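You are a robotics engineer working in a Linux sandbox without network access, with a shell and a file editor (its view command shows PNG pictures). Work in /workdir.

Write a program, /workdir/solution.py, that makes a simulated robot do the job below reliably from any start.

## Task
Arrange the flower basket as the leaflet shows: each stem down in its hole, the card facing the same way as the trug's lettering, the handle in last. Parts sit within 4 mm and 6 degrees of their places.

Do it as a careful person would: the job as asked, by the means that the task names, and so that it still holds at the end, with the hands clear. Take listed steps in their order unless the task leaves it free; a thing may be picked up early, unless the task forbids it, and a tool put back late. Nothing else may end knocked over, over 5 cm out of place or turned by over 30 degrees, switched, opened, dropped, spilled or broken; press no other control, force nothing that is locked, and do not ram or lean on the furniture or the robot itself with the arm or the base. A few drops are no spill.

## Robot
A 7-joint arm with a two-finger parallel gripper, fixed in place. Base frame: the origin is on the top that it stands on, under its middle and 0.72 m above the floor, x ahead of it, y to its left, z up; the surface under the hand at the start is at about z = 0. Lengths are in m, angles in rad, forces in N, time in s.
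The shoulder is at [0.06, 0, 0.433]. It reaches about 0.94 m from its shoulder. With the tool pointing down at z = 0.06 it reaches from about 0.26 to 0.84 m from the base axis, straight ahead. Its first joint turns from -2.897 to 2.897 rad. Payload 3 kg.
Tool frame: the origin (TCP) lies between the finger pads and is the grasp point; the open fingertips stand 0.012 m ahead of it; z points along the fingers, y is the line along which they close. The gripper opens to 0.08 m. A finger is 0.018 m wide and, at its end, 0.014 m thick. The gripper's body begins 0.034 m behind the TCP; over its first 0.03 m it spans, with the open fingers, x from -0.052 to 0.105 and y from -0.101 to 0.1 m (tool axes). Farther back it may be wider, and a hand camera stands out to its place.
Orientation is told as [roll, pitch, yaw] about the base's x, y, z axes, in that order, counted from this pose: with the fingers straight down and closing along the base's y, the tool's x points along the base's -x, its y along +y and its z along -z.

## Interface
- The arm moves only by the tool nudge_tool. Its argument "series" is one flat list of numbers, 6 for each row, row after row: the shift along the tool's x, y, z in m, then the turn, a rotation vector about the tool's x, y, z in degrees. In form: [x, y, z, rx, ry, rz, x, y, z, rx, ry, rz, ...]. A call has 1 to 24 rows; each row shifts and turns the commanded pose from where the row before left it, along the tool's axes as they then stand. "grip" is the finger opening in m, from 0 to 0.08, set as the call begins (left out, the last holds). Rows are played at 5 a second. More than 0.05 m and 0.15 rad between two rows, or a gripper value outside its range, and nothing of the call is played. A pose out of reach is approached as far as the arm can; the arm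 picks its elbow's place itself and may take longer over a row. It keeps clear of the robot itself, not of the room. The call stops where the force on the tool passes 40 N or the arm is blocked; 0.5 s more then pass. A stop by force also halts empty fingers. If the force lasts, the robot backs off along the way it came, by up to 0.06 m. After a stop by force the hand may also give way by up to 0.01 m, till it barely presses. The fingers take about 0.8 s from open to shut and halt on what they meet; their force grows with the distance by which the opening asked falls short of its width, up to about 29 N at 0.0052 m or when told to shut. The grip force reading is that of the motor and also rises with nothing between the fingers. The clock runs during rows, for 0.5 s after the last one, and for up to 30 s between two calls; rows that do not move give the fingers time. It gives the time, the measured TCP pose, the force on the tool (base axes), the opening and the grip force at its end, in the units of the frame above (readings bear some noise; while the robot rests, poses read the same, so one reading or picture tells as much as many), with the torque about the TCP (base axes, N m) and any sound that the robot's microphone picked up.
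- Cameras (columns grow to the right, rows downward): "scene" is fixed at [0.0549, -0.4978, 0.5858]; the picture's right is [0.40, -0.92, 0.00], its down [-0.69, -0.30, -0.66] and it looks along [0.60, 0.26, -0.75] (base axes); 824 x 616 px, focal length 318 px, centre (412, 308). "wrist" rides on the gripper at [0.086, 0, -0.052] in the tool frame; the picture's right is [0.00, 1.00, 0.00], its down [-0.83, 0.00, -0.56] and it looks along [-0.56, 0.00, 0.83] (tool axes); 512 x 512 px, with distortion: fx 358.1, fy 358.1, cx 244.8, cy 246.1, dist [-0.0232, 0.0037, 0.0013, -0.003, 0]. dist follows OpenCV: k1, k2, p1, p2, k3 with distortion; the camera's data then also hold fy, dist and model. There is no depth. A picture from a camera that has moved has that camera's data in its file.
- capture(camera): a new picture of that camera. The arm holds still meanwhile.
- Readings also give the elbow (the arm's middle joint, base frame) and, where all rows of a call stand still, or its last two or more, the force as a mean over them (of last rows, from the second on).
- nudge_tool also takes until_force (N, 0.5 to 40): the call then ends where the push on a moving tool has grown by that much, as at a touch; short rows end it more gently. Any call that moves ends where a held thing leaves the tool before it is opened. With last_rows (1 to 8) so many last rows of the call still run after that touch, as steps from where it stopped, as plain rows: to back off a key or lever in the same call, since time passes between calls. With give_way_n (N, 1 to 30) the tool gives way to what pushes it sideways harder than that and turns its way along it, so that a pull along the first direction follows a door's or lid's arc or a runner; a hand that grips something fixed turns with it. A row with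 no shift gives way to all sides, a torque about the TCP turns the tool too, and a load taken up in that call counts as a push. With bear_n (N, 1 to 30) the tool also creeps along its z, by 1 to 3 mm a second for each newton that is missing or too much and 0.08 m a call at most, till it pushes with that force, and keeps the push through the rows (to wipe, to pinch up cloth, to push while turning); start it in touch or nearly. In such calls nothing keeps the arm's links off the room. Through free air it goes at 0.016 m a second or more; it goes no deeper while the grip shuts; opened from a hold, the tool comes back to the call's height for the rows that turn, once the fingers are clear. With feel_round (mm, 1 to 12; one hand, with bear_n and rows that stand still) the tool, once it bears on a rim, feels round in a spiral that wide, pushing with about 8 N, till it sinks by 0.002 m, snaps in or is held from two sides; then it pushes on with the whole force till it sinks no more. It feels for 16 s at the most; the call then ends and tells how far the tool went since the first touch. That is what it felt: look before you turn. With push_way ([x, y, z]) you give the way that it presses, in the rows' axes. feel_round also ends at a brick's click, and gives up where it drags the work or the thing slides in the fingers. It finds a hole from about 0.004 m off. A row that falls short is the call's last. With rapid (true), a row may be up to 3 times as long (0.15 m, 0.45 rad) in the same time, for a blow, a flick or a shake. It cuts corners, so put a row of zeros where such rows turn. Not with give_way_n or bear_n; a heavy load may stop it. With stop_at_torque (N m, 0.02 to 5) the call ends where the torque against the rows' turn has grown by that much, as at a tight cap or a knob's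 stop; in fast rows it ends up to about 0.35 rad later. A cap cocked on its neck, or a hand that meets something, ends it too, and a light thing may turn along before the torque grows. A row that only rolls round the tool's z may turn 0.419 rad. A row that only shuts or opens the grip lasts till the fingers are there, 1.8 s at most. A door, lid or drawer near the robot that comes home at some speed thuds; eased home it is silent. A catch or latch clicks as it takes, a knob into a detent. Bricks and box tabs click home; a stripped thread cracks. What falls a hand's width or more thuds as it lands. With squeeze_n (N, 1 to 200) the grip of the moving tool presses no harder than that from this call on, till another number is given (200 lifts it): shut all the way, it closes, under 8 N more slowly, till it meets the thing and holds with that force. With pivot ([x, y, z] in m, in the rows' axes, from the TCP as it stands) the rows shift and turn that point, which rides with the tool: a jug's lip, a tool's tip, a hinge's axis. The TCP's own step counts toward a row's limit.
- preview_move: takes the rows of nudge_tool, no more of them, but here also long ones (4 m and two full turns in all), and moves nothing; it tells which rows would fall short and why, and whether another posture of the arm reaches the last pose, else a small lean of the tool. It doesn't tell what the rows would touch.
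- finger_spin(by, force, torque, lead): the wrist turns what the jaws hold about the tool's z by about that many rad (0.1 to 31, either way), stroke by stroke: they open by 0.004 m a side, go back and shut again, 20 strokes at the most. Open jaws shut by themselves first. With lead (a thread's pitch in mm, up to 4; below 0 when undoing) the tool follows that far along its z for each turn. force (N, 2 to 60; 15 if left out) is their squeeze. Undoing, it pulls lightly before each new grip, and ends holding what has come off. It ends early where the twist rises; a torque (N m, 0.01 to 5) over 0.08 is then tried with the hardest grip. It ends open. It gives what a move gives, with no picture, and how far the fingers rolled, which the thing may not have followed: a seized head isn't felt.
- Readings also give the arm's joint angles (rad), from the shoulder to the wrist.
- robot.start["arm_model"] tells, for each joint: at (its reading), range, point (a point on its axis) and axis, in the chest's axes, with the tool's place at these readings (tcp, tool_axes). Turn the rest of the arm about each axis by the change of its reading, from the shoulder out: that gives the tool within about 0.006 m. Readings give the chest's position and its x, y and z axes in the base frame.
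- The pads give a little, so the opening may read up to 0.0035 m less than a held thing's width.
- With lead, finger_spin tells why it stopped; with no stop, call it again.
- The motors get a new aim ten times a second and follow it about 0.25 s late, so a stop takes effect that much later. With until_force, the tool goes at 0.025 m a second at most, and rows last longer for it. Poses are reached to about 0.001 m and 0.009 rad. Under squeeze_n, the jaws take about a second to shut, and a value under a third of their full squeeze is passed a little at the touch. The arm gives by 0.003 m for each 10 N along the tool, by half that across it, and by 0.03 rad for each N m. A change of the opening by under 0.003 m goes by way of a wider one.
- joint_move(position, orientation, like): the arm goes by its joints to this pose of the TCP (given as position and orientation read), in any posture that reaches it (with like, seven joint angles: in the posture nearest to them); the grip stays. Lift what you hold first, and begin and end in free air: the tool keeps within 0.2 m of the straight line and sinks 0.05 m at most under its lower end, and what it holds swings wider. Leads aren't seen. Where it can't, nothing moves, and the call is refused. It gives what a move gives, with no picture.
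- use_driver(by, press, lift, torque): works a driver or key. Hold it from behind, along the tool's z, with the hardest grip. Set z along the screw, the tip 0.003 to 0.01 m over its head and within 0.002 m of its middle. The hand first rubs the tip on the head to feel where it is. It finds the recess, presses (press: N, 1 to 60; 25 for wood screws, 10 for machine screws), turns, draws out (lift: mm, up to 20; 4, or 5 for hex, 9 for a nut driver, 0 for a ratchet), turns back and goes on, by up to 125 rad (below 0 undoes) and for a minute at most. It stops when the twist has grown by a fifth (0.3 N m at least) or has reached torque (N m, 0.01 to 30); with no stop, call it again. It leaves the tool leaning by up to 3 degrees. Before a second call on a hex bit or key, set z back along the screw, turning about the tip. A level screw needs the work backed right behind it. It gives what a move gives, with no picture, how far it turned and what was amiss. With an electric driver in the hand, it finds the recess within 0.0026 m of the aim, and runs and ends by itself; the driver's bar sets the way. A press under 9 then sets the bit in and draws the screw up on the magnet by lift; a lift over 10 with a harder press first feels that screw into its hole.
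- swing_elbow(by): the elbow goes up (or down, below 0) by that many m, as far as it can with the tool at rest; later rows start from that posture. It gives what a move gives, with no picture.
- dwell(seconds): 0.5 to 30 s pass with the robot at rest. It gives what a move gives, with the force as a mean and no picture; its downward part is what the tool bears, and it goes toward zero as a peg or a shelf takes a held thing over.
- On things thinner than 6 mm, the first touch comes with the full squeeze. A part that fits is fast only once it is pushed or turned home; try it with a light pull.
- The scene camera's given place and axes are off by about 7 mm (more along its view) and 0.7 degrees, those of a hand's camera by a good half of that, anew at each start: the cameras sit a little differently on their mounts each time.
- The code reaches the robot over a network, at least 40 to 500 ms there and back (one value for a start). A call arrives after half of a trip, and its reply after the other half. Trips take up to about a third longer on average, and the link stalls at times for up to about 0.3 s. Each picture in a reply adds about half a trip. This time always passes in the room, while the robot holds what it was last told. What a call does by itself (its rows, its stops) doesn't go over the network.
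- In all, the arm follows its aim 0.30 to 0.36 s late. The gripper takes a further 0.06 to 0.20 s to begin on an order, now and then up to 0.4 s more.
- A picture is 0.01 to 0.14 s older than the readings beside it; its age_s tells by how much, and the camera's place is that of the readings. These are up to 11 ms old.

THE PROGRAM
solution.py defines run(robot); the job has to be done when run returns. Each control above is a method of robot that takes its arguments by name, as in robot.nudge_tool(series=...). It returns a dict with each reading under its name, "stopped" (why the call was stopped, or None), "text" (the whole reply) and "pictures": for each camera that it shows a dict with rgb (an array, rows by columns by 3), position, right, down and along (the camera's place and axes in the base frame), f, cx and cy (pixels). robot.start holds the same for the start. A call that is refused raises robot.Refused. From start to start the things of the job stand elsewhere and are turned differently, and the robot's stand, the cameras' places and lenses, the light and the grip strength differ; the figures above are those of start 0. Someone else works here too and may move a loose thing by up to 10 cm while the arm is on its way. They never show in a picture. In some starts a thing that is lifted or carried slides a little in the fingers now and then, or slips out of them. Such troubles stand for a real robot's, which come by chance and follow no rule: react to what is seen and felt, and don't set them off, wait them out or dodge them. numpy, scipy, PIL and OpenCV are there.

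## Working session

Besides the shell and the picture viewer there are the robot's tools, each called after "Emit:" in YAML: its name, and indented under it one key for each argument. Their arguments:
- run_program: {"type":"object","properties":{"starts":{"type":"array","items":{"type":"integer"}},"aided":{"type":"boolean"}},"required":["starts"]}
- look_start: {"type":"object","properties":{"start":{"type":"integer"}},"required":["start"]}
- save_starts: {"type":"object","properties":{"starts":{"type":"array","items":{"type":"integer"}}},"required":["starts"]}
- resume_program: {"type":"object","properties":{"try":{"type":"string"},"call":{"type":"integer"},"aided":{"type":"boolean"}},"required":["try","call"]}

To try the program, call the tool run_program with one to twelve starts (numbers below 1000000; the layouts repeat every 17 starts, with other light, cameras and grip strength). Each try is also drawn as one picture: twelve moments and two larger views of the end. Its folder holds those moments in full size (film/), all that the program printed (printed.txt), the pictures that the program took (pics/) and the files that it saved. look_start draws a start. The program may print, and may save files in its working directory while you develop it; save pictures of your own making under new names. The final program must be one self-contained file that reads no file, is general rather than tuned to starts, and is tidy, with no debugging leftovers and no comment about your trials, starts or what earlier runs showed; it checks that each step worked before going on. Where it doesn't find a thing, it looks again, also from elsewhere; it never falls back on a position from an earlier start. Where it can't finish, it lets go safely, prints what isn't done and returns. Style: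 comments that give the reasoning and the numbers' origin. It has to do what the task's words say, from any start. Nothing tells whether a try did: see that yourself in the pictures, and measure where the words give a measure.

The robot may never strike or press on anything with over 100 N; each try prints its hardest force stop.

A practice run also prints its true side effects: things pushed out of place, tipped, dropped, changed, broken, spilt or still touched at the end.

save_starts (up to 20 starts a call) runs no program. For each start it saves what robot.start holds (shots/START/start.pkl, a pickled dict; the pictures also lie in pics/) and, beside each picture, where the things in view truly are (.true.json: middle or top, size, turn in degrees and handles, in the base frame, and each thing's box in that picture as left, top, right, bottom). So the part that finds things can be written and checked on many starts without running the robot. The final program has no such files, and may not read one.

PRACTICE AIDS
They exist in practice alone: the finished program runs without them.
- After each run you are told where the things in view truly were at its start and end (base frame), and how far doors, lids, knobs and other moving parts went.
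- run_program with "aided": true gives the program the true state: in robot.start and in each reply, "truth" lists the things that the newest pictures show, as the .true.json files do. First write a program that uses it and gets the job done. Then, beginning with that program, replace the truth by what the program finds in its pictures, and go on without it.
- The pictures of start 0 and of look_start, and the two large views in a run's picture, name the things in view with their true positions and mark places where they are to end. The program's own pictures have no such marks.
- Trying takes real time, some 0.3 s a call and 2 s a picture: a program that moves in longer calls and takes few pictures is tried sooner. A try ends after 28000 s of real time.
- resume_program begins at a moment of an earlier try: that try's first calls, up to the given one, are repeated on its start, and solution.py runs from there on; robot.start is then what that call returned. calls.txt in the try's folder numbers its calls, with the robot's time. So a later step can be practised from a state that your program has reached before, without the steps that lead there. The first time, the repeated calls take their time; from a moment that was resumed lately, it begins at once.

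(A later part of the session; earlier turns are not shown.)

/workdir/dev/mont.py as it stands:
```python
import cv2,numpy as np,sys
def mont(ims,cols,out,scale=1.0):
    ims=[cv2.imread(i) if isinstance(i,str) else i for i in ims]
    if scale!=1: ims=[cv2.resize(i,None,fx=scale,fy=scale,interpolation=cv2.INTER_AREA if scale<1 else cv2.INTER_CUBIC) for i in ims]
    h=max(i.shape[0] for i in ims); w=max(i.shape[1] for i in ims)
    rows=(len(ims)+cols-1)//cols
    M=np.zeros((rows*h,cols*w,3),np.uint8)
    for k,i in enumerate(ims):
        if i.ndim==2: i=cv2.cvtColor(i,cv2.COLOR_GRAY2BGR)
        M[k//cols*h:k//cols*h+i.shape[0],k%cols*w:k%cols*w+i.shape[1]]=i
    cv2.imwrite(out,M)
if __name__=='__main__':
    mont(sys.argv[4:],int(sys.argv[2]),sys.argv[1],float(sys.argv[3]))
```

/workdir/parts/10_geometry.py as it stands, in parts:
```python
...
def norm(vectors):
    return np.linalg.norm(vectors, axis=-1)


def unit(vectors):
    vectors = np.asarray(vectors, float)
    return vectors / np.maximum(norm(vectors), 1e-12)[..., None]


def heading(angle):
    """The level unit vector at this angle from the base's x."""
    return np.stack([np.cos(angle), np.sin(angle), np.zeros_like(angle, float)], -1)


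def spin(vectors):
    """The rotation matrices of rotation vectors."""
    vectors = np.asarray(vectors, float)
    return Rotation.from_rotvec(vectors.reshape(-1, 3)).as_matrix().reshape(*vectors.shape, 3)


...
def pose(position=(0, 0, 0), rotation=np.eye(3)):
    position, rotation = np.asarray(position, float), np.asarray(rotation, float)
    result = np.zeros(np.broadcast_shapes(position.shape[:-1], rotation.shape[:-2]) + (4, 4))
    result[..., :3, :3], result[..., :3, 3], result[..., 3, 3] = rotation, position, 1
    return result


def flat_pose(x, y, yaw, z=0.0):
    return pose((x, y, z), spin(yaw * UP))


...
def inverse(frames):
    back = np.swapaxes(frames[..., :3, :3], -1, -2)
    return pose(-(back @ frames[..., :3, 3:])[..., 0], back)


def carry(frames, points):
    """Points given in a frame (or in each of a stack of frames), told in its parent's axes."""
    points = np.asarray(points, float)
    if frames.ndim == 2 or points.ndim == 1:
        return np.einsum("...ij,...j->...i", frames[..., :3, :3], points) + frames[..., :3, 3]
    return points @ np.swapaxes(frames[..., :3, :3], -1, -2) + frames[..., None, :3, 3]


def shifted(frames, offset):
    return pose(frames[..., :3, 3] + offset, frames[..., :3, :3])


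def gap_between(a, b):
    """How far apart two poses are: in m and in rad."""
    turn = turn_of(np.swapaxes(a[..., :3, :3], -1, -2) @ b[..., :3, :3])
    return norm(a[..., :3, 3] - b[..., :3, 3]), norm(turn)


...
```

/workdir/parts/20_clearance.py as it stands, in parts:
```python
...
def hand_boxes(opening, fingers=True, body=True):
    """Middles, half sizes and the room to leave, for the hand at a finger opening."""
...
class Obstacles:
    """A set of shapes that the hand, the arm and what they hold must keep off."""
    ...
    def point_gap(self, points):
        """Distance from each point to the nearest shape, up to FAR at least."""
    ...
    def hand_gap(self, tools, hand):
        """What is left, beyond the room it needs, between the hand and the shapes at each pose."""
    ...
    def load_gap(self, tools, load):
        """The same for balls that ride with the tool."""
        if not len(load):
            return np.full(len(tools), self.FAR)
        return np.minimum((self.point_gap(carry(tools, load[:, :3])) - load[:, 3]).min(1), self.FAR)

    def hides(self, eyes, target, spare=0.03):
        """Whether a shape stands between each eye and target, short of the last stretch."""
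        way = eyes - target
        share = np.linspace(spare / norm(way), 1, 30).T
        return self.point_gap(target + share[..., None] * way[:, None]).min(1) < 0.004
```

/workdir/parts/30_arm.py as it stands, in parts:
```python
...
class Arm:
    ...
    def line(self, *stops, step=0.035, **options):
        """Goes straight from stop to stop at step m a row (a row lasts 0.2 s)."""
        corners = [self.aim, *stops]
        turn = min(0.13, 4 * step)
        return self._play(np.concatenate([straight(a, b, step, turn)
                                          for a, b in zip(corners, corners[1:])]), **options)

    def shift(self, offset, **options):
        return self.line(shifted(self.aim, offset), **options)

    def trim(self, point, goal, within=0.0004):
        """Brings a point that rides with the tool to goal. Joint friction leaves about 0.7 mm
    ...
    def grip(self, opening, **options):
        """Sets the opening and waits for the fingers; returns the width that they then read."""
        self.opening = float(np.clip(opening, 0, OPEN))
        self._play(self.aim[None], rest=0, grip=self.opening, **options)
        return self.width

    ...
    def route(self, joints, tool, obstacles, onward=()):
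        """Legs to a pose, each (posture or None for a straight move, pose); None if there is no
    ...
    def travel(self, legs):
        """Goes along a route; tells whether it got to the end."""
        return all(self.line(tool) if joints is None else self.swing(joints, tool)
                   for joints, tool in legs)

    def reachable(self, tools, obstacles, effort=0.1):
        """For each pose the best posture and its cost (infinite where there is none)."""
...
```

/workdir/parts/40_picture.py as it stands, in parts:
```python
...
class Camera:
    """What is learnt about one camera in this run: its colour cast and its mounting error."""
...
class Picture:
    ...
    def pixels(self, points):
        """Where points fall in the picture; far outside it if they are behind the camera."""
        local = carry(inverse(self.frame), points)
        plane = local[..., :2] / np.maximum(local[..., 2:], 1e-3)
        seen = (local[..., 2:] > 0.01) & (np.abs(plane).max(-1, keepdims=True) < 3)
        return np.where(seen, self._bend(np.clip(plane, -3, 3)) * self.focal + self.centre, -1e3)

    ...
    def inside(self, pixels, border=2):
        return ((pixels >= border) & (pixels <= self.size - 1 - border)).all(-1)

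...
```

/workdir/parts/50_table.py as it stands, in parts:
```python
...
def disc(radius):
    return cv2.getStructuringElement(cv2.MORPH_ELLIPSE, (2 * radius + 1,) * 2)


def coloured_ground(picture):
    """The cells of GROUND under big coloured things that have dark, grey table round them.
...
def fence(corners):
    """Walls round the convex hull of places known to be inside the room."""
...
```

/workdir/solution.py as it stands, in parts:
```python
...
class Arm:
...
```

View /workdir/tmp/m.png

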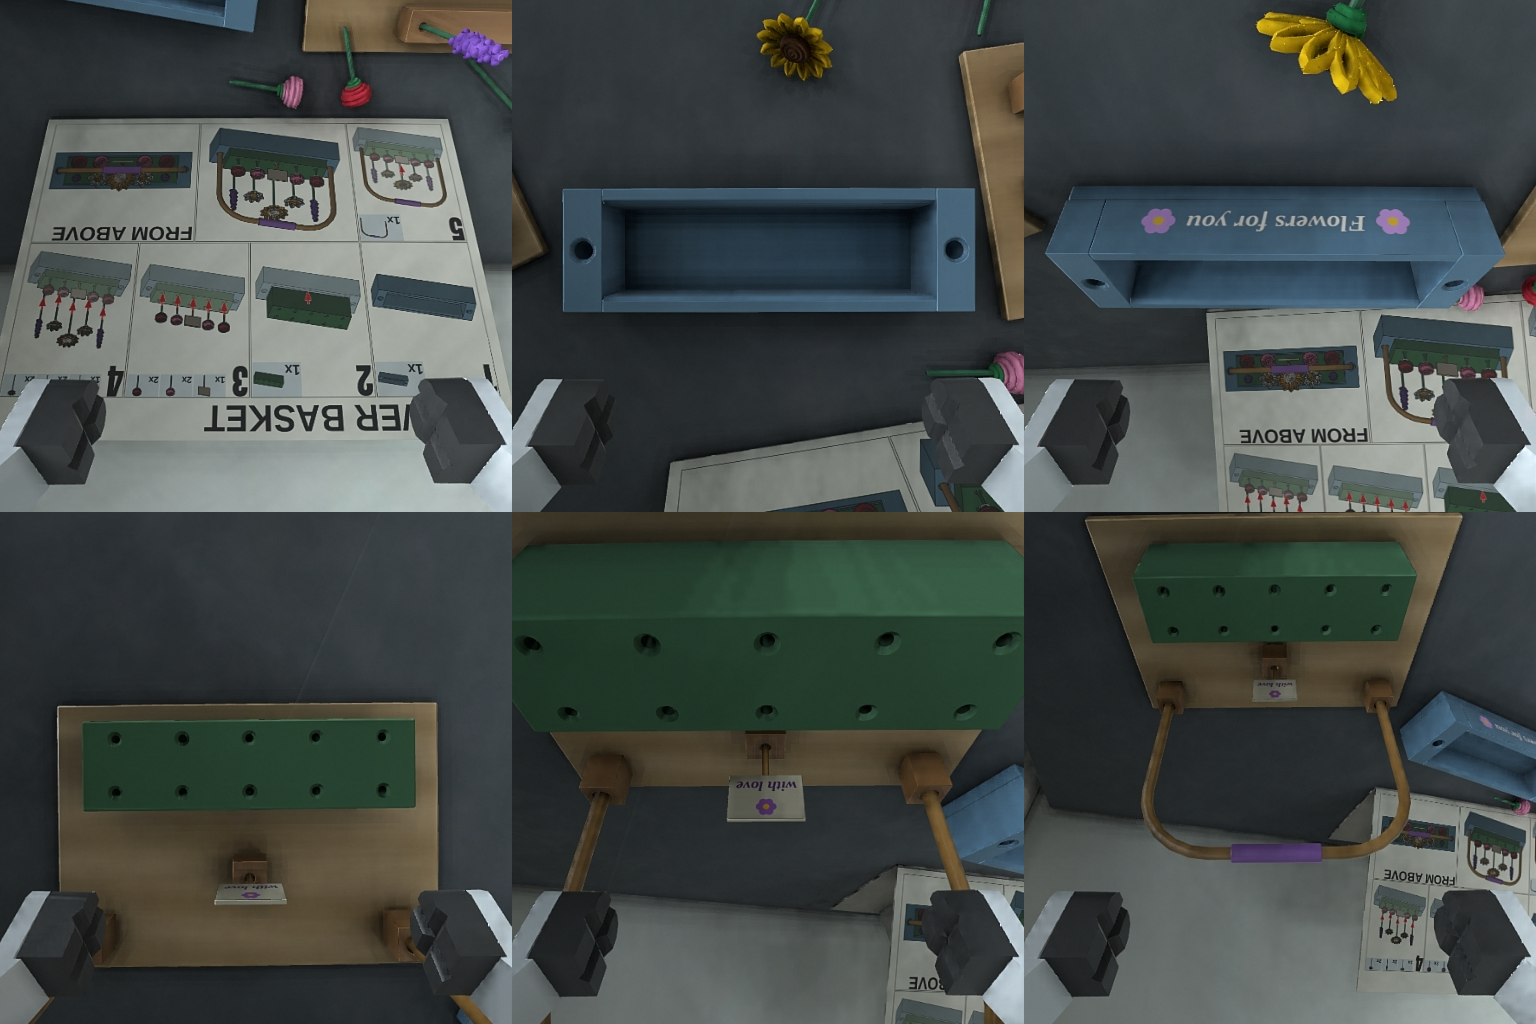

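```bash
cd /workdir; python3 - <<'E'
import json,pickle
for i in (4,):
    d=json.load(open(f'shots/{i}/pics/000_scene.true.json'))
    for t in d['things']: print(t['name'],t['centre'],t['yaw'],t['tilt'])
    s=pickle.load(open(f'shots/{i}/start.pkl','rb')); print(s['position'],s['orientation'],s['joint angles']); print(s.keys())
E
python3 dev/mont.py tmp/m.png 1 1 shots/4/pics/000_scene.png; cat runs/003_start4/solution.py | head -60
```

```text
blue wooden trug [0.554, -0.09, 0.025] -54.0 0
green foam brick [0.703, -0.426, 0.037] -29.0 0
red chenille rose [0.308, -0.069, 0.015] -68.0 90
red chenille rose [0.47, 0.124, 0.015] 155.0 90
pink chenille rose [0.222, -0.002, 0.01] 55.0 77
pink chenille rose [0.538, 0.081, 0.015] -144.0 90
white chenille daisy [0.327, 0.086, 0.02] -125.0 79
white chenille daisy [0.376, 0.254, 0.012] -172.0 79
chenille lavender sprig [0.337, 0.204, 0.081] -45.0 1
chenille lavender sprig [0.408, 0.132, 0.081] -45.0 1
chenille sunflower [0.372, -0.167, 0.015] 102.0 79
greeting card pick [0.74, -0.357, 0.045] -29.0 2
cane handle [0.763, -0.316, 0.109] -29.0 0
basket leaflet [0.642, 0.161, 0.133] -45.0 0
flower board [0.32, 0.115, 0.017] -45.0 0
[0.4426, -0.0439, 0.3429] [0.0, 0.0, 0.0] [-0.117, -0.367, 0.002, 2.705, 0.002, 0.803, -0.115]
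dict_keys(['stopped', 'text', 'time', 'position', 'orientation', 'wrist_force', 'torque', 'grip_width', 'finger_force', 'joint angles', 'elbow', 'chest position', 'chest axes', 'pictures', 'arm_model'])
import numpy as np, cv2, pickle
from scipy.spatial.transform import Rotation as Rot
R0=np.diag([-1.,1.,-1.])
def R_of(o): return Rot.from_euler('xyz',o).as_matrix()@R0
def o_of(R): return Rot.from_matrix(R@R0.T).as_euler('xyz').tolist()
def unit(v): v=np.asarray(v,float); return v/np.linalg.norm(v)
CAM_P=np.array([0.086,0,-0.052]); CAM_R=np.array([[0,1,0],[-0.8274,0,-0.5615],[-0.5615,0,0.8274]]).T
def look_pose(eye,target,down):
    a=unit(np.array(target)-eye); d=unit(np.array(down)-a*np.dot(a,down)); r=np.cross(d,a)
    R=np.column_stack([r,d,a])@CAM_R.T
    return np.array(eye)-R@CAM_P,Rot.from_matrix(R).as_matrix()
class Arm:
    def __init__(s,robot): s.r=robot; s.take(robot.start)
    def take(s,o):
        s.o=o; s.p=np.array(o['position']); s.R=R_of(o['orientation']); return o
    def rows(s,way,step=0.04,turn=0.12):
        p,R=s.p,s.R; out=[]
        for (q,Q) in way:
            q=np.array(q,float); w=Rot.from_matrix(R.T@Q).as_rotvec()
            n=int(max(1,np.ceil(np.linalg.norm(q-p)/step),np.ceil(np.linalg.norm(w)/turn)))
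            d=(q-p)/n
            for i in range(n):
                out.append(list(R.T@d)+list(np.degrees(w/n))); R=R@Rot.from_rotvec(w/n).as_matrix()
            p=q
        return out
    def go(s,*way,step=0.04,turn=0.12,**kw):
        rows=s.rows(way,step,turn)
        for i in range(0,len(rows),24):
            o=s.take(s.r.nudge_tool(series=[float(x) for r in rows[i:i+24] for x in r],**kw))
            if o['stopped']: print('STOP',o['stopped']); break
        print('go err',np.round(1000*(s.p-way[-1][0]),1),np.round(np.degrees(Rot.from_matrix(s.R@way[-1][1].T).as_rotvec()),2),'t',o['time'],list(o['pictures']))
        return o
def run(robot):
    a=Arm(robot)
    T={t['name']:t for t in robot.start['truth']}
    print(robot.start['truth'][:2])
    def snap(name):
        o=robot.capture(camera='wrist'); pickle.dump(o,open(name+'.pkl','wb')); cv2.imwrite(name+'.png',o['pictures']['wrist']['rgb'][...,::-1]); return o
    L=T['basket leaflet']; c=np.array(L['centre']); y=np.radians(L['yaw']); ex=np.array([np.cos(y),np.sin(y),0]); ey=np.array([-np.sin(y),np.cos(y),0]); ez=np.array([0,0,1.])
    up=unit(ez*0.265+ey*0.134); n=np.cross(ex,up)
    foot=c-ey*0.0965; foot[2]=0
    k=0
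    for (u,v,d) in [(0,0.15,0.33),(0.0,0.08,0.2),(0.13,0.08,0.2),(0.14,0.21,0.17),(0.04,0.21,0.17),(-0.1,0.21,0.17)]:
        tg=foot+ex*u+up*v
        eye=tg+d*unit(n+0.6*ez)
        p,R=look_pose(eye,tg,up)
        o=a.go((p,R)); print(o['text']); snap('leaf%d'%k); k+=1
    a.go((np.array([0.45,-0.05,0.35]),R0))
    for name,tg,dirs in [('trug',T['blue wooden trug'],[(0,0.25),(1.0,0.25)]),('brick',T['green foam brick'],[(0,0.25)]),('card',T['greeting card pick'],[(0.9,0.22)]),('handle',T['cane handle'],[(0.9,0.35)])]:
        c=np.array(tg['centre']); y=np.radians(tg['yaw']); ey=np.array([-np.sin(y),np.cos(y),0])
        for j,(tilt,d) in enumerate(dirs):
            eye=c+d*(np.cos(tilt)*ez-np.sin(tilt)*ey)
            p,R=look_pose(eye,c,ey+1e-3*ez)
            a.go((np.array([*a.p[:2],0.33]),a.R),(np.array([*p[:2],0.33]),R),(p,R)); snap(name+str(j))
```

View /workdir/tmp/m.png

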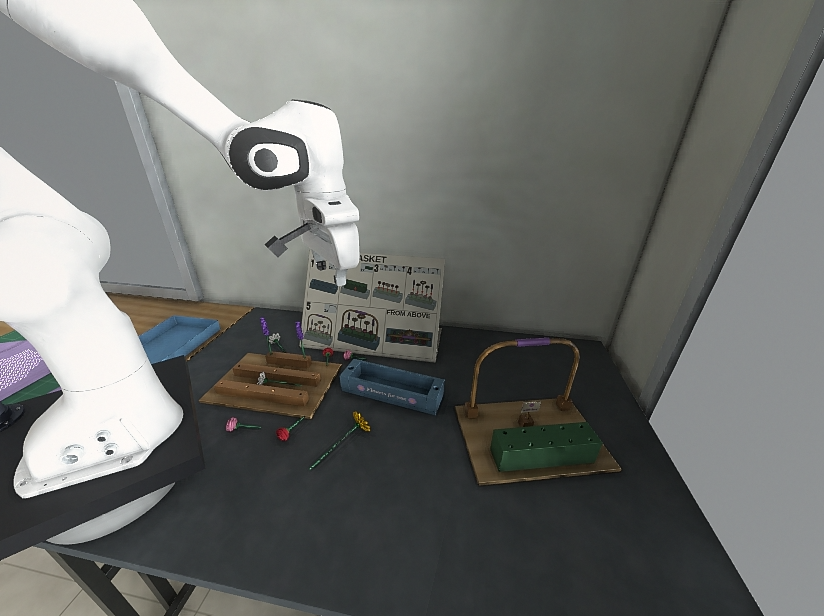

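```bash
cd /workdir; cat > dev/mk.sh <<'E'
#!/bin/bash
# usage: mk.sh [extra files]  -> solution.py from parts + extras
cd /workdir; cat parts/*.py "$@" > solution.py; python3 -c "import ast;ast.parse(open('solution.py').read())" && wc -l solution.py
E
chmod +x dev/mk.sh
cat > dev/x_phys.py <<'E'

def run(robot):
    import time
    np.set_printoptions(suppress=True,precision=4)
    arm=Arm(robot)
    T={}
    for t in robot.start['truth']: T.setdefault(t['name'],[]).append(t)
    def truth(name):
        o=robot.capture(camera='scene')
        return [(t['centre'],t['yaw'],t['tilt']) for t in o['truth'] if name in t['name']]
    def snap(): robot.capture(camera='wrist')
    def down(p,yaw): return pose(p,spin(yaw*UP)@TOOL_DOWN)
    obst=Obstacles([STAND,TABLE_TOP,Shape([box(np.eye(4),(0,-1,0),(1,1,0.16))])])
    def go(tool):
        t0=time.process_time()
        j,c=arm.reachable(tool[None],obst)
        legs=arm.route(j[0],tool,obst)
        print('go',c,None if legs is None else [l[0] is None for l in legs],round(time.process_time()-t0,2),end=' ')
        print(arm.travel(legs),arm.stopped,np.round(1000*(arm.tool-tool)[:3,3],1))
    b=T['green foam brick'][0]; tr=T['blue wooden trug'][0]
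    by=np.radians(b['yaw']); ty=np.radians(tr['yaw']); bc=np.array(b['centre']); tc=np.array(tr['centre'])
    go(down((*bc[:2],0.25),by))
    arm.line(down((*bc[:2],0.10),by)); snap()
    b=[t for t in robot.capture(camera='wrist')['truth'] if 'brick' in t['name']][0]; bc=np.array(b['centre']); by=np.radians(b['yaw'])
    arm.line(down((*bc[:2],0.10),by))
    arm.line(down((*bc[:2],0.063),by),step=0.01,until_force=8)
    print('grip',arm.grip(0.0),truth('brick'))
    arm.line(down((*bc[:2],0.30),by)); print(arm.width,arm.force)
    go(down((*tc[:2],0.30),ty))
    arm.line(down((*tc[:2],0.115),ty)); arm.trim(np.zeros(3),np.array((*tc[:2],0.115))); snap(); print(truth('brick'))
    print(arm.line(down((*tc[:2],0.05),ty),step=0.003,until_force=5),arm.tool[:3,3],arm.force,truth('brick'))
    arm.grip(0.08); arm.shift(0.08*UP); snap(); print(truth('brick'),truth('trug'))
    b=[t for t in robot.capture(camera='wrist')['truth'] if 'brick' in t['name']][0]; bc=np.array(b['centre']); by=np.radians(b['yaw'])
    B=flat_pose(*bc[:2],by); top=bc[2]+0.029
    for k,(l,hx,depth) in enumerate(zip(T['chenille lavender sprig'],(0.08,-0.08),(0.010,0.07))):
        c=np.array(l['centre'])
        arm.grip(0.04)
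        go(down((*c[:2],0.25),-0.8)); arm.line(down((*c[:2],0.135),-0.8),step=0.01,until_force=8)
        print('grip',arm.grip(0),truth('lav')); snap()
        arm.line(down((*c[:2],0.30),-0.8),step=0.02); print(arm.width,truth('lav')); snap()
        h=carry(B,(hx,0.016,top)); L=0.127
        go(down((*h[:2],0.30),-0.8)); arm.line(down(h+(L+0.006)*UP,-0.8)); arm.trim(np.zeros(3),h+(L+0.006)*UP); snap(); print('hole',h,truth('lav'))
        for d in np.arange(0.005,depth+1e-6,0.005):
            ok=arm.line(down(h+(L-d)*UP,-0.8),step=0.002,until_force=4); print(round(d,3),ok,round(top+L-arm.tool[2,3],4),arm.force)
            if not ok: break
        print(truth('lav')); arm.grip(0.04); robot.dwell(seconds=1); print('released',truth('lav')); snap()
        arm.shift(0.1*UP); snap()
    c=np.array(T['greeting card pick'][0]['centre']); cy=np.radians(T['greeting card pick'][0]['yaw'])
    def cardpose(p,yaw): return pose(p,spin(yaw*UP)@spin(np.radians(25)*np.array([1.,0,0]))@spin(-np.pi/2*UP)@TOOL_DOWN)
    for flip in (0,):
        g=cardpose((*c[:2],0.070),cy); print(g[:3,:3])
        arm.grip(0.06)
        go(shifted(g,-0.2*g[:3,2])); arm.line(shifted(g,-0.05*g[:3,2])); snap(); print(arm.line(g,step=0.005,until_force=5))
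        print('grip',arm.grip(0),truth('card')); snap()
        arm.shift(0.035*UP,step=0.01); arm.line(shifted(g,-0.22*g[:3,2])); snap(); print(arm.width,truth('card'))
        h=carry(B,(0,-0.016,top)); L=0.062
        go(cardpose((*h[:2],0.30),by)); arm.line(cardpose(h+(L+0.006)*UP,by)); arm.trim(np.zeros(3),h+(L+0.006)*UP); snap(); print('hole',h,truth('card'))
        for d in np.arange(0.005,0.05,0.005):
            ok=arm.line(cardpose(h+(L-d)*UP,by),step=0.002,until_force=4); print(round(d,3),ok,round(top+L-arm.tool[2,3],4),arm.force)
            if not ok: break
        print(truth('card')); arm.grip(0.06); robot.dwell(seconds=1); print('released',truth('card')); snap()
        arm.shift(-0.08*arm.tool[:3,2]); snap()
E
dev/mk.sh dev/x_phys.py
```

```text
752 solution.py
```

Emit:
run_program:
  starts: [0]
  aided: true

```text
start 0: the program ran to its end; ended at 131 s after 109 calls; force stops 0; side effects: basket handle is still touched; picture: runs/007_start0/film.png
truly, at the start (base frame, m): blue wooden trug middle [0.238, -0.425, 0.025], turned 6.0 degrees; green foam brick middle [0.205, -0.728, 0.037], turned -72.0 degrees; red chenille rose middle [0.465, -0.087, 0.01], turned -11.0 degrees; red chenille rose middle [0.356, -0.046, 0.023], turned 171.0 degrees; pink chenille rose middle [0.152, -0.256, 0.009], turned -171.0 degrees; pink chenille rose middle [0.431, -0.47, 0.015], turned -39.0 degrees; white chenille daisy middle [0.218, -0.119, 0.02], turned -5.0 degrees; white chenille daisy middle [0.415, -0.268, 0.012], turned -25.0 degrees; chenille lavender sprig middle [0.383, -0.094, 0.081], turned -90.0 degrees; chenille lavender sprig middle [0.382, -0.195, 0.081], turned -90.0 degrees; chenille sunflower middle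 [0.401, 0.038, 0.015], turned -99.0 degrees; greeting card pick middle [0.279, -0.703, 0.045], turned -72.0 degrees; cane handle middle [0.324, -0.688, 0.109], turned -72.0 degrees; basket leaflet middle [0.568, -0.34, 0.133], turned -90.0 degrees
truly, at the end (base frame, m): blue wooden trug middle [0.238, -0.425, 0.025], turned 6.0 degrees; green foam brick middle [0.237, -0.425, 0.041], turned 6.0 degrees; red chenille rose middle [0.465, -0.087, 0.01], turned -11.0 degrees; red chenille rose middle [0.356, -0.046, 0.023], turned 171.0 degrees; pink chenille rose middle [0.152, -0.256, 0.009], turned -171.0 degrees; pink chenille rose middle [0.431, -0.47, 0.015], turned -39.0 degrees; white chenille daisy middle [0.218, -0.119, 0.02], turned -5.0 degrees; white chenille daisy middle [0.415, -0.268, 0.012], turned -25.0 degrees; chenille lavender sprig middle [0.314, -0.399, 0.115], turned -91.0 degrees; chenille lavender sprig middle [0.153, -0.416, 0.114], turned -91.0 degrees; chenille sunflower middle [0.401, 0.038, 0.015], turned -99.0 degrees; greeting card pick middle [0.203, -0.492, 0.003], turned 78.0 degrees; cane handle middle [0.239, -0.415, 0.226], turned 2.0 degrees; handle board middle [0.264, -0.708, 0.018], turned -72.0 degrees; basket leaflet middle [0.568, -0.34, 0.133], turned -90.0 degrees; flower board middle [0.308, -0.145, 0.017], turned -90.0 degrees
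go [0.0905] [False] 0.53 True None [-0.9  0.2  0. ]
grip 0.0536 [([0.205, -0.728, 0.037], -72.0, 0)]
0.0536 [ 0.4  0.2 -0.1]
go [0.122] [True] 0.1 True None [-0.1  0.3 -0.1]
[([0.237, -0.425, 0.089], 6.0, 0)]
False [ 0.2372 -0.4249  0.0669] [ 0.2 -0.3  0.6] [([0.237, -0.425, 0.041], 6.0, 0)]
[([0.237, -0.425, 0.041], 6.0, 0)] [([0.238, -0.425, 0.025], 6.0, 0)]
go [0.7765] [True, False] 0.39 True None [ 0.4  0.3 -0.2]
grip 0.0084 [([0.382, -0.195, 0.081], -90.0, 1)]
0.0081 [([0.383, -0.095, 0.246], -90.0, 0), ([0.382, -0.195, 0.081], -90.0, 1)]
go [0.0969] [True] 0.11 True None [ 1.8 -0.9 -0.7]
hole [ 0.3149 -0.4007  0.07  ] [([0.316, -0.401, 0.15], -90.0, 0), ([0.382, -0.195, 0.081], -90.0, 1)]
0.005 True 0.0062 [-0.6 -0.1 -0.2]
0.01 True 0.0105 [-0.1 -0.2  0.2]
[([0.315, -0.4, 0.133], -90.0, 0)]
released [([0.315, -0.399, 0.115], -91.0, 1)]
go [0.3829] [True] 0.08 True None [ 0.7  0.6 -1.8]
grip 0.0083 [([0.315, -0.399, 0.115], -91.0, 1), ([0.382, -0.194, 0.081], -91.0, 1)]
0.0083 [([0.315, -0.399, 0.115], -91.0, 1), ([0.381, -0.195, 0.246], -91.0, 1)]
go [0.0827] [True] 0.1 True None [-0.7 -1.2 -0.9]
hole [ 0.1558 -0.4174  0.07  ] [([0.315, -0.399, 0.115], -91.0, 1), ([0.155, -0.417, 0.15], -91.0, 1)]
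0.005 True 0.0057 [ 0.1  0.2 -0.3]
0.01 True 0.0111 [0.9 0.2 0. ]
0.015 True 0.0163 [-0.3  0.7 -0.6]
0.02 True 0.0215 [-0.2  0.3  0.3]
0.025 True 0.0266 [-0.6  0.4 -0.2]
0.03 False 0.0292 [0.9 0.7 1. ]
[([0.314, -0.399, 0.115], -91.0, 2), ([0.156, -0.416, 0.114], -91.0, 1)]
released [([0.314, -0.399, 0.115], -91.0, 2), ([0.153, -0.416, 0.114], -91.0, 3)]
[[ 0.8619  0.309   0.4019]
 [ 0.2801 -0.9511  0.1306]
 [ 0.4226  0.     -0.9063]]
go [0.1858] [False] 0.5 True None [ 0.2 -0.2 -0.1]
True
grip 0.0395 [([0.286, -0.701, 0.045], -71.0, 2)]
0.0395 [([0.199, -0.729, 0.245], -71.0, 2)]
go [0.0994] [True] 0.1 True None [-1.   0.7 -0.8]
hole [ 0.2387 -0.4409  0.07  ] [([0.237, -0.434, 0.114], 7.0, 3)]
0.005 False 0.0009 [-0.3 -0.7  0.1]
[([0.237, -0.434, 0.107], 7.0, 3)]
released [([0.203, -0.492, 0.003], 78.0, 90)]
```

View /workdir/runs/007_start0/film.png

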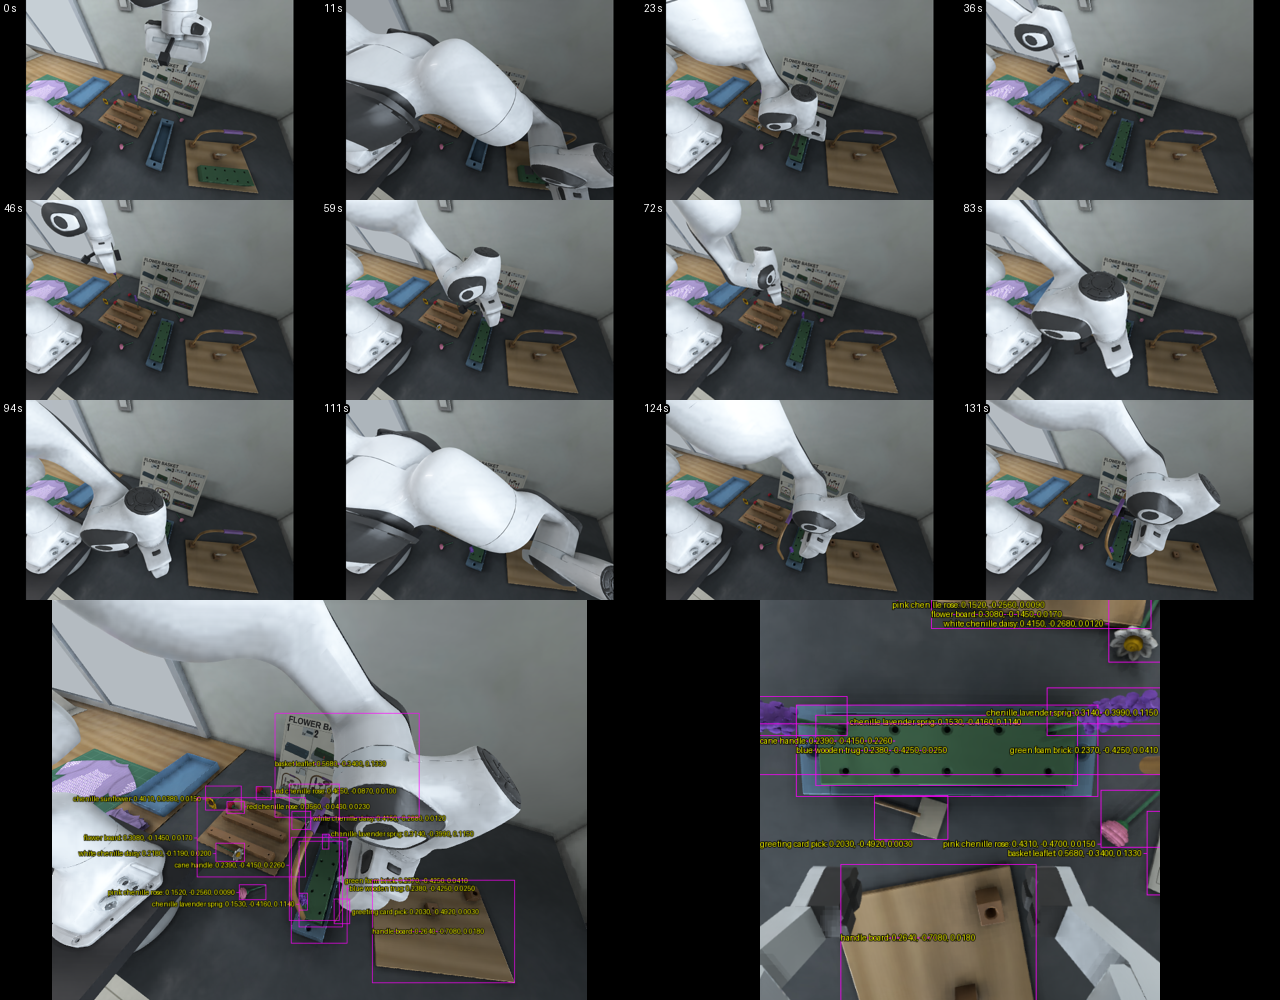

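```bash
cd /workdir; ls runs/007_start0/pics | grep wrist.png | tr '\n' ' '; python3 dev/mont.py tmp/m.png 5 0.6 $(ls runs/007_start0/pics/*wrist.png | tail -n 20)
```

```text
000_wrist.png 003_wrist.png 004_wrist.png 020_wrist.png 026_wrist.png 029_wrist.png 038_wrist.png 041_wrist.png 049_wrist.png 057_wrist.png 059_wrist.png 067_wrist.png 070_wrist.png 077_wrist.png 090_wrist.png 092_wrist.png 097_wrist.png 102_wrist.png 105_wrist.png 114_wrist.png 121_wrist.png 123_wrist.png 
```

View /workdir/tmp/m.png

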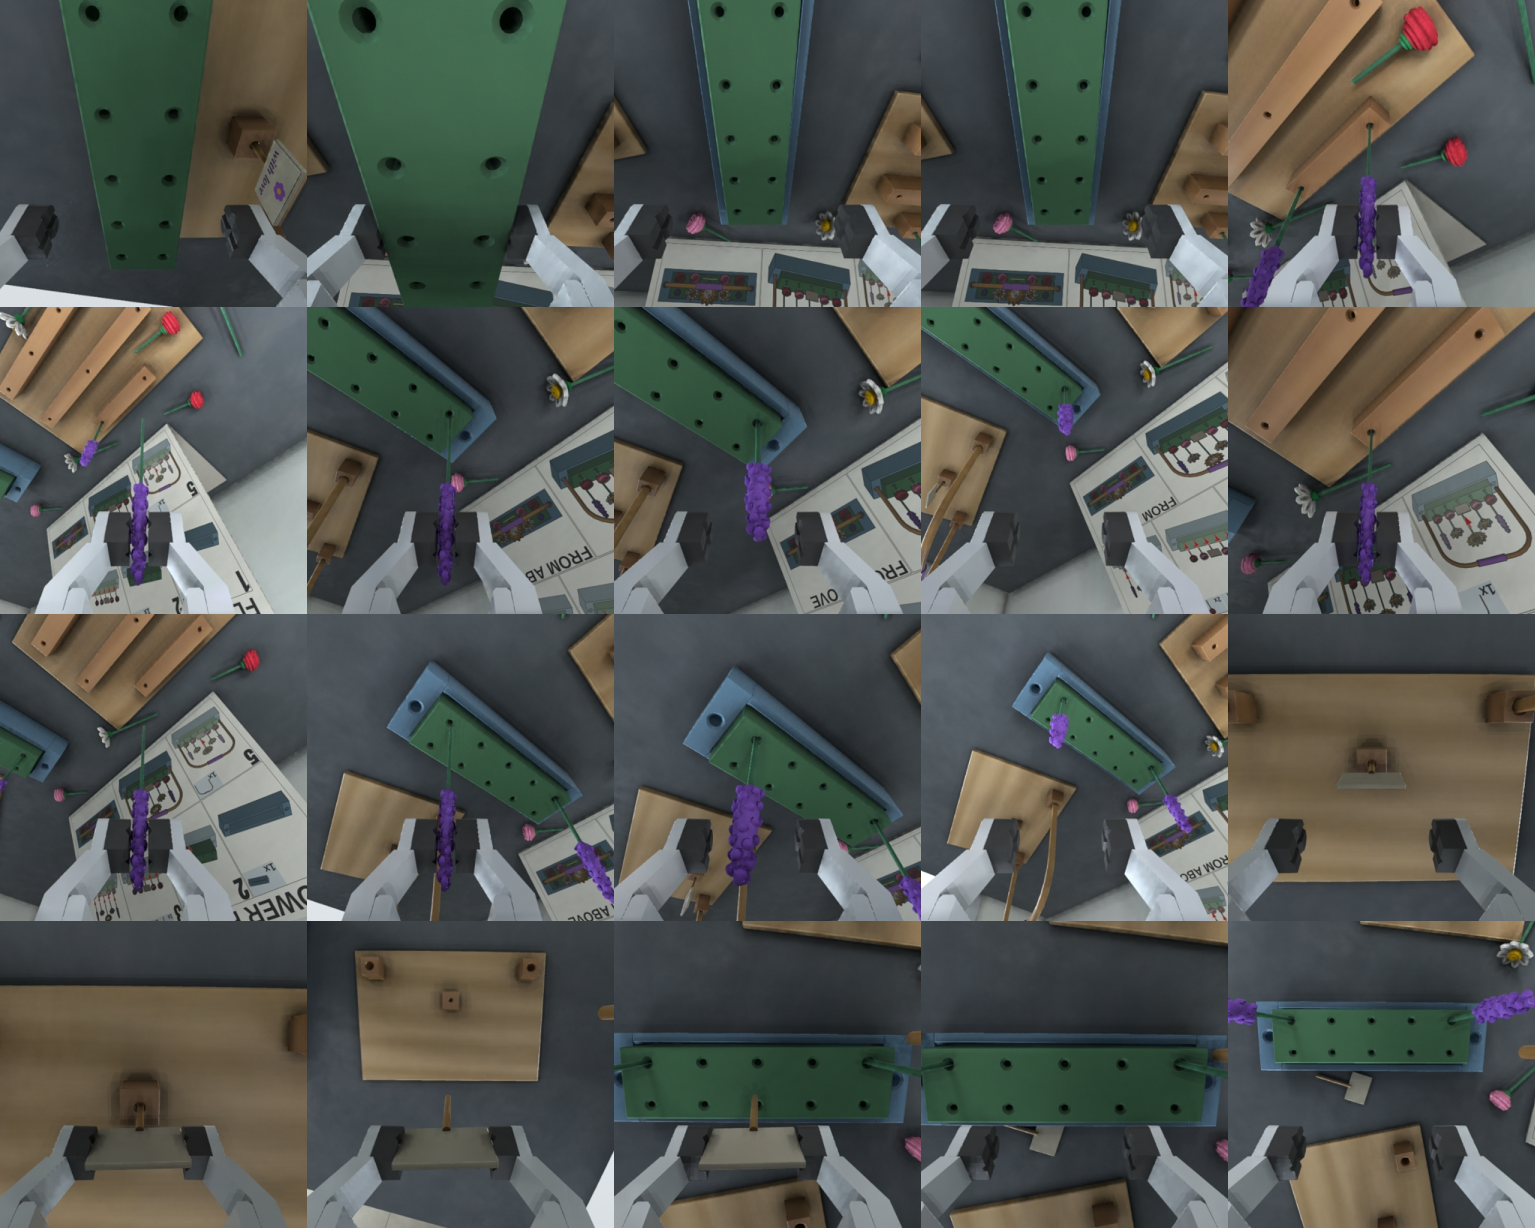

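```bash
cd /workdir; cat > parts/60_look.py <<'E'


# ---------------------------------------------------------------------------------------------
# Looking: bringing the hand's camera to where it sees a place.
# ---------------------------------------------------------------------------------------------


def cone(*tilts, count=12):
    """Upward directions at these tilts from the vertical, count of them round each."""
    round_about = heading(np.arange(count) * 2 * np.pi / count)
    return np.concatenate([np.cos(tilt) * UP + np.sin(tilt) * round_about if tilt else UP[None]
                           for tilt in tilts])


class Eyes:
    """Takes pictures, and keeps those of the hand's camera."""

    def __init__(self, robot, arm):
        self.robot, self.arm, self.pictures = robot, arm, []
        self.wrist, self.scene = Camera("wrist"), Camera("scene")
        first = Picture(robot.start["pictures"]["wrist"], Camera("wrist"))
        self.mount = inverse(arm.tool) @ first.given

    def overview(self):
        return Picture(self.robot.capture(camera="scene")["pictures"]["scene"], self.scene)

    def snap(self):
        picture = Picture(self.robot.capture(camera="wrist")["pictures"]["wrist"], self.wrist)
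        picture.tool, picture.width = self.arm.tool, self.arm.width
        self.pictures.append(picture)
        return picture

    def look(self, target, directions, distances, obstacles, costs=0.0):
        """A picture of target from one of the directions (each may have a cost) and distances
        (the first is best), or None if the arm gets to none of them."""
        eyes = target + np.multiply.outer(distances, directions).reshape(-1, 3)
        cost = np.add.outer(0.25 * np.arange(len(distances)), costs + np.zeros(len(directions))).ravel()
        cost = cost + 3 * obstacles.hides(eyes, target)
        along = unit(target - eyes)
        right = unit(np.cross(along, (0.6, 0.8, 0.01)))
        axes = np.stack([right, np.cross(along, right), along], -1)
        rolls = spin(np.arange(12)[:, None] * np.pi / 6 * UP)
        tools = (pose(eyes[:, None], axes[:, None] @ rolls) @ inverse(self.mount)).reshape(-1, 4, 4)
        # Poses with the fingers pointing down are the easiest on the arm's wrist.
        cost = np.repeat(cost, len(rolls)) + 0.5 * (1 + tools[:, 2, 2]) \
            + 0.05 * gap_between(self.arm.aim, tools)[1]
        return self.snap() if self.arm.go_to_any(tools, cost, obstacles) else None
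E
python3 - <<'E'
p='/workdir/parts/30_arm.py'
s=open(p).read()
s+='''
    def go_to_any(self, tools, costs, obstacles):
        """Goes to the cheapest of some poses that is clear and within reach, if there is one."""
        gap = np.minimum(obstacles.hand_gap(tools, hand_boxes(max(self.opening, self.width))),
                         obstacles.load_gap(tools, self.load))
        costs = np.where(gap > 0.015, costs + 10 * np.maximum(0.03 - gap, 0), np.inf)
        order = np.argsort(costs)[:np.isfinite(costs).sum()]
        for first in range(0, min(len(order), 400), 80):
            batch = order[first:first + 80]
            joints, strain = self.reachable(tools[batch], obstacles)
            for best in np.argsort(costs[batch] + strain)[:min(3, np.isfinite(strain).sum())]:
                legs = self.route(joints[best], tools[batch[best]], obstacles)
                if legs is not None and self.travel(legs):
                    return True
        return False
'''
open(p,'w').write(s)
E
cat > dev/x_survey.py <<'E'

def run(robot):
    import time,pickle
    np.set_printoptions(suppress=True,precision=3)
    log=open('log.txt','w')
    def P(*a): print(*a,file=log,flush=True)
    arm=Arm(robot); eyes=Eyes(robot,arm)
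    saved=[]
    cap=robot.capture
    class R:
        def capture(s,camera):
            o=cap(camera=camera); saved.append(dict(cam=camera,data=o['pictures'][camera],truth=o['truth'],tool=arm.tool,width=arm.width,tag=tag[0],joints=arm.joints)); return o
    tag=['scene']; eyes.robot=R()
    scene=Picture(robot.start['pictures']['scene'],eyes.scene)
    ground=coloured_ground(scene)
    start=arm.tool[:3,3].copy()
    hand=carry(arm.tool,[(x,y,0) for x in (-0.06,0.11) for y in (-0.104,0.104)])
    def room():
        return Obstacles([STAND,Shape([box(np.eye(4),(-3,-3,-1),(3,3,0.27))]),fence(np.concatenate([GROUND[ground],hand,0.25*heading(np.arange(12)*np.pi/6)]))])
    tag=['survey']
    first=np.zeros(GROUND.shape); need=None
    seen=np.zeros(GROUND.shape[:2]); given_up=np.zeros_like(ground)
    for k in range(12):
        t0=time.process_time()
        wanted=(cv2.dilate(ground.astype(np.uint8),disc(10))>0)&(norm(GROUND)<0.95)&(Obstacles([STAND]).point_gap(GROUND)>0.02)
        need=wanted*(2-np.minimum(seen,2))*~given_up
        sm=cv2.GaussianBlur(need.astype(np.float32),(0,0),11)
        P('need',need.sum(),sm.max())
        if sm.max()<0.2: break
        ij=np.unravel_index(sm.argmax(),sm.shape); target=GROUND[ij]
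        dirs=cone(0,0.25,0.5,0.7); costs=0.8*(1-dirs[:,2])+2*(dirs@first[ij]>0.95)
        pic=eyes.look(target,dirs,(0.46,0.54),room(),costs)
        P(k,target,None if pic is None else (pic.eye,arm.joints),arm.stopped,round(time.process_time()-t0,2))
        if pic is None:
            given_up|=norm(GROUND-target)<0.15; continue
        px=pic.pixels(GROUND); way=pic.eye-GROUND; d=unit(way)
        vis=pic.inside(px,15)&(norm(way)<0.68)&(d[...,2]>0.6)&((px[...,1]<335)|(np.abs(px[...,0]-245)<130))
        new=vis&((d*first).sum(-1)<0.97)
        first[vis&(seen==0)]=d[vis&(seen==0)]; seen+=new
        if k<2:
            tag[0]='scene'; ground|=coloured_ground(eyes.overview()); tag[0]='survey'
    T={}
    for s in saved:
        for t in s['truth']:
            T[(t['name'],)+(tuple(np.round(t['centre'][:2],1)) if 'chenille' in t['name'] else ())]=t
    def fr(n): t=T[(n,)]; return flat_pose(*t['centre'][:2],np.radians(t['yaw']))
    L=fr('basket leaflet'); H=fr('cane handle'); TR=fr('blue wooden trug'); B=fr('green foam brick')
    side=max(0.25,carry(inverse(L),carry(H,[(x,y,0) for x in (-.145,.145) for y in (-.17,.03)]))[:,0].max()-inverse(L)[0,3])+inverse(L)[0,3]
    obst=Obstacles([STAND,Shape([box(np.eye(4),(-3,-3,-1),(3,3,0.15)),box(L,(-3,0.085,0),(3,1,2)),box(L,(side+0.03,-3,0),(3,3,2)),box(L,(-.21,-.06,0),(.21,.1,.27)),box(H,(-.12,-.01,0),(.12,.01,.21))])])
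    def go(name,target,wish,dist):
        tag[0]=name; t0=time.process_time()
        dirs=cone(0,0.25,0.5,0.75,0.95); pic=eyes.look(np.array(target),dirs,dist,obst,6*(1-dirs@unit(wish)))
        P(name,None if pic is None else (unit(pic.eye-target)@unit(wish),arm.joints),arm.stopped,round(time.process_time()-t0,2))
    for w in ((0,-1,1),(0,0,1),(0,1,1),(1,0,1.5),(-1,0,1.5)):
        go('trug',carry(TR,(0,0,0.04)),TR[:3,:3]@w,(0.26,0.32))
    for w in ((0.3,-0.5,1),(-0.5,0,1)):
        go('brick',carry(B,(0,0,0.05)),B[:3,:3]@w,(0.24,0.3))
    for w in ((0.6,-1,1),(-0.6,-1,1)):
        go('handle',carry(H,(0,-0.01,0.11)),H[:3,:3]@w,(0.3,0.36))
    for k,t in T.items():
        if any(n in k[0] for n in ('rose','daisy','sunfl')) and np.random.rand()<0.45:
            y=np.radians(t['yaw'])
            for s in (-1,1): go(k[0],np.array(t['centre']),UP+0.5*s*heading(y),(0.22,0.27,0.33))
    for s in saved: s['data']['rgb']=cv2.imencode('.png',np.ascontiguousarray(s['data']['rgb']))[1]
    pickle.dump(saved,open('data.pkl','wb'))
E
dev/mk.sh dev/x_survey.py
```

```text
817 solution.py
```

Emit:
run_program:
  starts: [0,4,6]
  aided: true

```text
start 0: the program ran to its end; ended at 119 s after 56 calls; force stops 0; side effects: none; picture: runs/008_start0/film.png
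truly, at the start (base frame, m): blue wooden trug middle [0.238, -0.425, 0.025], turned 6.0 degrees; green foam brick middle [0.205, -0.728, 0.037], turned -72.0 degrees; red chenille rose middle [0.465, -0.087, 0.01], turned -11.0 degrees; red chenille rose middle [0.356, -0.046, 0.023], turned 171.0 degrees; pink chenille rose middle [0.152, -0.256, 0.009], turned -171.0 degrees; pink chenille rose middle [0.431, -0.47, 0.015], turned -39.0 degrees; white chenille daisy middle [0.218, -0.119, 0.02], turned -5.0 degrees; white chenille daisy middle [0.415, -0.268, 0.012], turned -25.0 degrees; chenille lavender sprig middle [0.383, -0.094, 0.081], turned -90.0 degrees; chenille lavender sprig middle [0.382, -0.195, 0.081], turned -90.0 degrees; chenille sunflower middle [0.401, 0.038, 0.015], turned -99.0 degrees; greeting card pick middle [0.279, -0.703, 0.045], turned -72.0 degrees; cane handle middle [0.324, -0.688, 0.109], turned -72.0 degrees; basket leaflet middle [0.568, -0.34, 0.133], turned -90.0 degrees
truly, at the end (base frame, m): blue wooden trug middle [0.238, -0.425, 0.025], turned 6.0 degrees; green foam brick middle [0.205, -0.728, 0.037], turned -72.0 degrees; red chenille rose middle [0.465, -0.087, 0.01], turned -11.0 degrees; red chenille rose middle [0.356, -0.046, 0.023], turned 171.0 degrees; pink chenille rose middle [0.152, -0.256, 0.009], turned -171.0 degrees; pink chenille rose middle [0.431, -0.47, 0.015], turned -39.0 degrees; white chenille daisy middle [0.218, -0.119, 0.02], turned -5.0 degrees; white chenille daisy middle [0.415, -0.268, 0.012], turned -25.0 degrees; chenille lavender sprig middle [0.383, -0.094, 0.081], turned -90.0 degrees; chenille lavender sprig middle [0.382, -0.195, 0.081], turned -90.0 degrees; chenille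 sunflower middle [0.401, 0.038, 0.015], turned -99.0 degrees; greeting card pick middle [0.279, -0.703, 0.045], turned -72.0 degrees; cane handle middle [0.324, -0.688, 0.109], turned -72.0 degrees; basket leaflet middle [0.568, -0.34, 0.133], turned -90.0 degrees; handle board middle [0.257, -0.71, 0.018], turned -72.0 degrees; flower board middle [0.308, -0.145, 0.017], turned -90.0 degrees

start 4: the program ran to its end; ended at 101 s after 56 calls; force stops 0; side effects: none; picture: runs/008_start4/film.png
truly, at the start (base frame, m): blue wooden trug middle [0.554, -0.09, 0.025], turned -54.0 degrees; green foam brick middle [0.703, -0.426, 0.037], turned -29.0 degrees; red chenille rose middle [0.308, -0.069, 0.015], turned -68.0 degrees; red chenille rose middle [0.47, 0.124, 0.015], turned 155.0 degrees; pink chenille rose middle [0.222, -0.002, 0.01], turned 55.0 degrees; pink chenille rose middle [0.538, 0.081, 0.015], turned -144.0 degrees; white chenille daisy middle [0.327, 0.086, 0.02], turned -125.0 degrees; white chenille daisy middle [0.376, 0.254, 0.012], turned -172.0 degrees; chenille lavender sprig middle [0.337, 0.204, 0.081], turned -45.0 degrees; chenille lavender sprig middle [0.408, 0.132, 0.081], turned -45.0 degrees; chenille sunflower middle [0.372, -0.167, 0.015], turned 102.0 degrees; greeting card pick middle [0.74, -0.357, 0.045], turned -29.0 degrees; cane handle middle [0.763, -0.316, 0.109], turned -29.0 degrees; basket leaflet middle [0.642, 0.161, 0.133], turned -45.0 degrees; flower board middle [0.32, 0.115, 0.017], turned -45.0 degrees
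truly, at the end (base frame, m): blue wooden trug middle [0.554, -0.09, 0.025], turned -54.0 degrees; green foam brick middle [0.703, -0.426, 0.037], turned -29.0 degrees; red chenille rose middle [0.308, -0.069, 0.015], turned -68.0 degrees; red chenille rose middle [0.47, 0.124, 0.015], turned 155.0 degrees; pink chenille rose middle [0.222, -0.002, 0.01], turned 55.0 degrees; pink chenille rose middle [0.538, 0.081, 0.015], turned -144.0 degrees; white chenille daisy middle [0.327, 0.086, 0.02], turned -125.0 degrees; white chenille daisy middle [0.376, 0.254, 0.012], turned -172.0 degrees; chenille lavender sprig middle [0.337, 0.204, 0.081], turned -45.0 degrees; chenille lavender sprig middle [0.408, 0.132, 0.081], turned -45.0 degrees; chenille sunflower middle [0.372, -0.167, 0.015], turned 102.0 degrees; greeting card pick middle [0.74, -0.357, 0.045], turned -29.0 degrees; cane handle middle [0.763, -0.316, 0.109], turned -29.0 degrees; flower board middle [0.32, 0.115, 0.017], turned -45.0 degrees; blue tray middle [0.083, 0.451, 0.018], turned -45.0 degrees; basket leaflet middle [0.642, 0.161, 0.133], turned -45.0 degrees

start 6: the program ran to its end; ended at 74 s after 44 calls; force stops 0; side effects: none; picture: runs/008_start6/film.png
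truly, at the start (base frame, m): blue wooden trug middle [0.388, -0.034, 0.025], turned -139.0 degrees; green foam brick middle [0.462, -0.111, 0.029], turned 54.0 degrees; red chenille rose middle [0.484, 0.255, 0.015], turned -25.0 degrees; red chenille rose middle [0.542, 0.317, 0.015], turned -85.0 degrees; pink chenille rose middle [0.458, 0.155, 0.023], turned 53.0 degrees; pink chenille rose middle [0.341, 0.057, 0.015], turned 45.0 degrees; white chenille daisy middle [0.713, 0.35, 0.012], turned -122.0 degrees; white chenille daisy middle [0.758, 0.288, 0.016], turned 103.0 degrees; chenille lavender sprig middle [0.727, 0.152, 0.081], turned -137.0 degrees; chenille lavender sprig middle [0.651, 0.085, 0.081], turned -137.0 degrees; chenille sunflower middle [0.556, 0.029, 0.015], turned 86.0 degrees; greeting card pick middle [0.121, -0.236, 0.045], turned -136.0 degrees; cane handle middle [0.154, -0.27, 0.109], turned -136.0 degrees
truly, at the end (base frame, m): blue wooden trug middle [0.388, -0.034, 0.025], turned -139.0 degrees; green foam brick middle [0.462, -0.111, 0.029], turned 54.0 degrees; red chenille rose middle [0.484, 0.255, 0.015], turned -25.0 degrees; red chenille rose middle [0.542, 0.317, 0.015], turned -85.0 degrees; pink chenille rose middle [0.458, 0.155, 0.023], turned 53.0 degrees; pink chenille rose middle [0.341, 0.057, 0.015], turned 45.0 degrees; white chenille daisy middle [0.713, 0.35, 0.012], turned -122.0 degrees; white chenille daisy middle [0.758, 0.288, 0.016], turned 103.0 degrees; chenille lavender sprig middle [0.727, 0.152, 0.081], turned -137.0 degrees; chenille lavender sprig middle [0.651, 0.085, 0.081], turned -137.0 degrees; chenille sunflower middle [0.556, 0.029, 0.015], turned 86.0 degrees; greeting card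 pick middle [0.121, -0.236, 0.045], turned -136.0 degrees; cane handle middle [0.154, -0.27, 0.109], turned -136.0 degrees; flower board middle [0.639, 0.173, 0.017], turned -137.0 degrees; basket leaflet middle [0.674, -0.13, 0.133], turned -136.0 degrees
```

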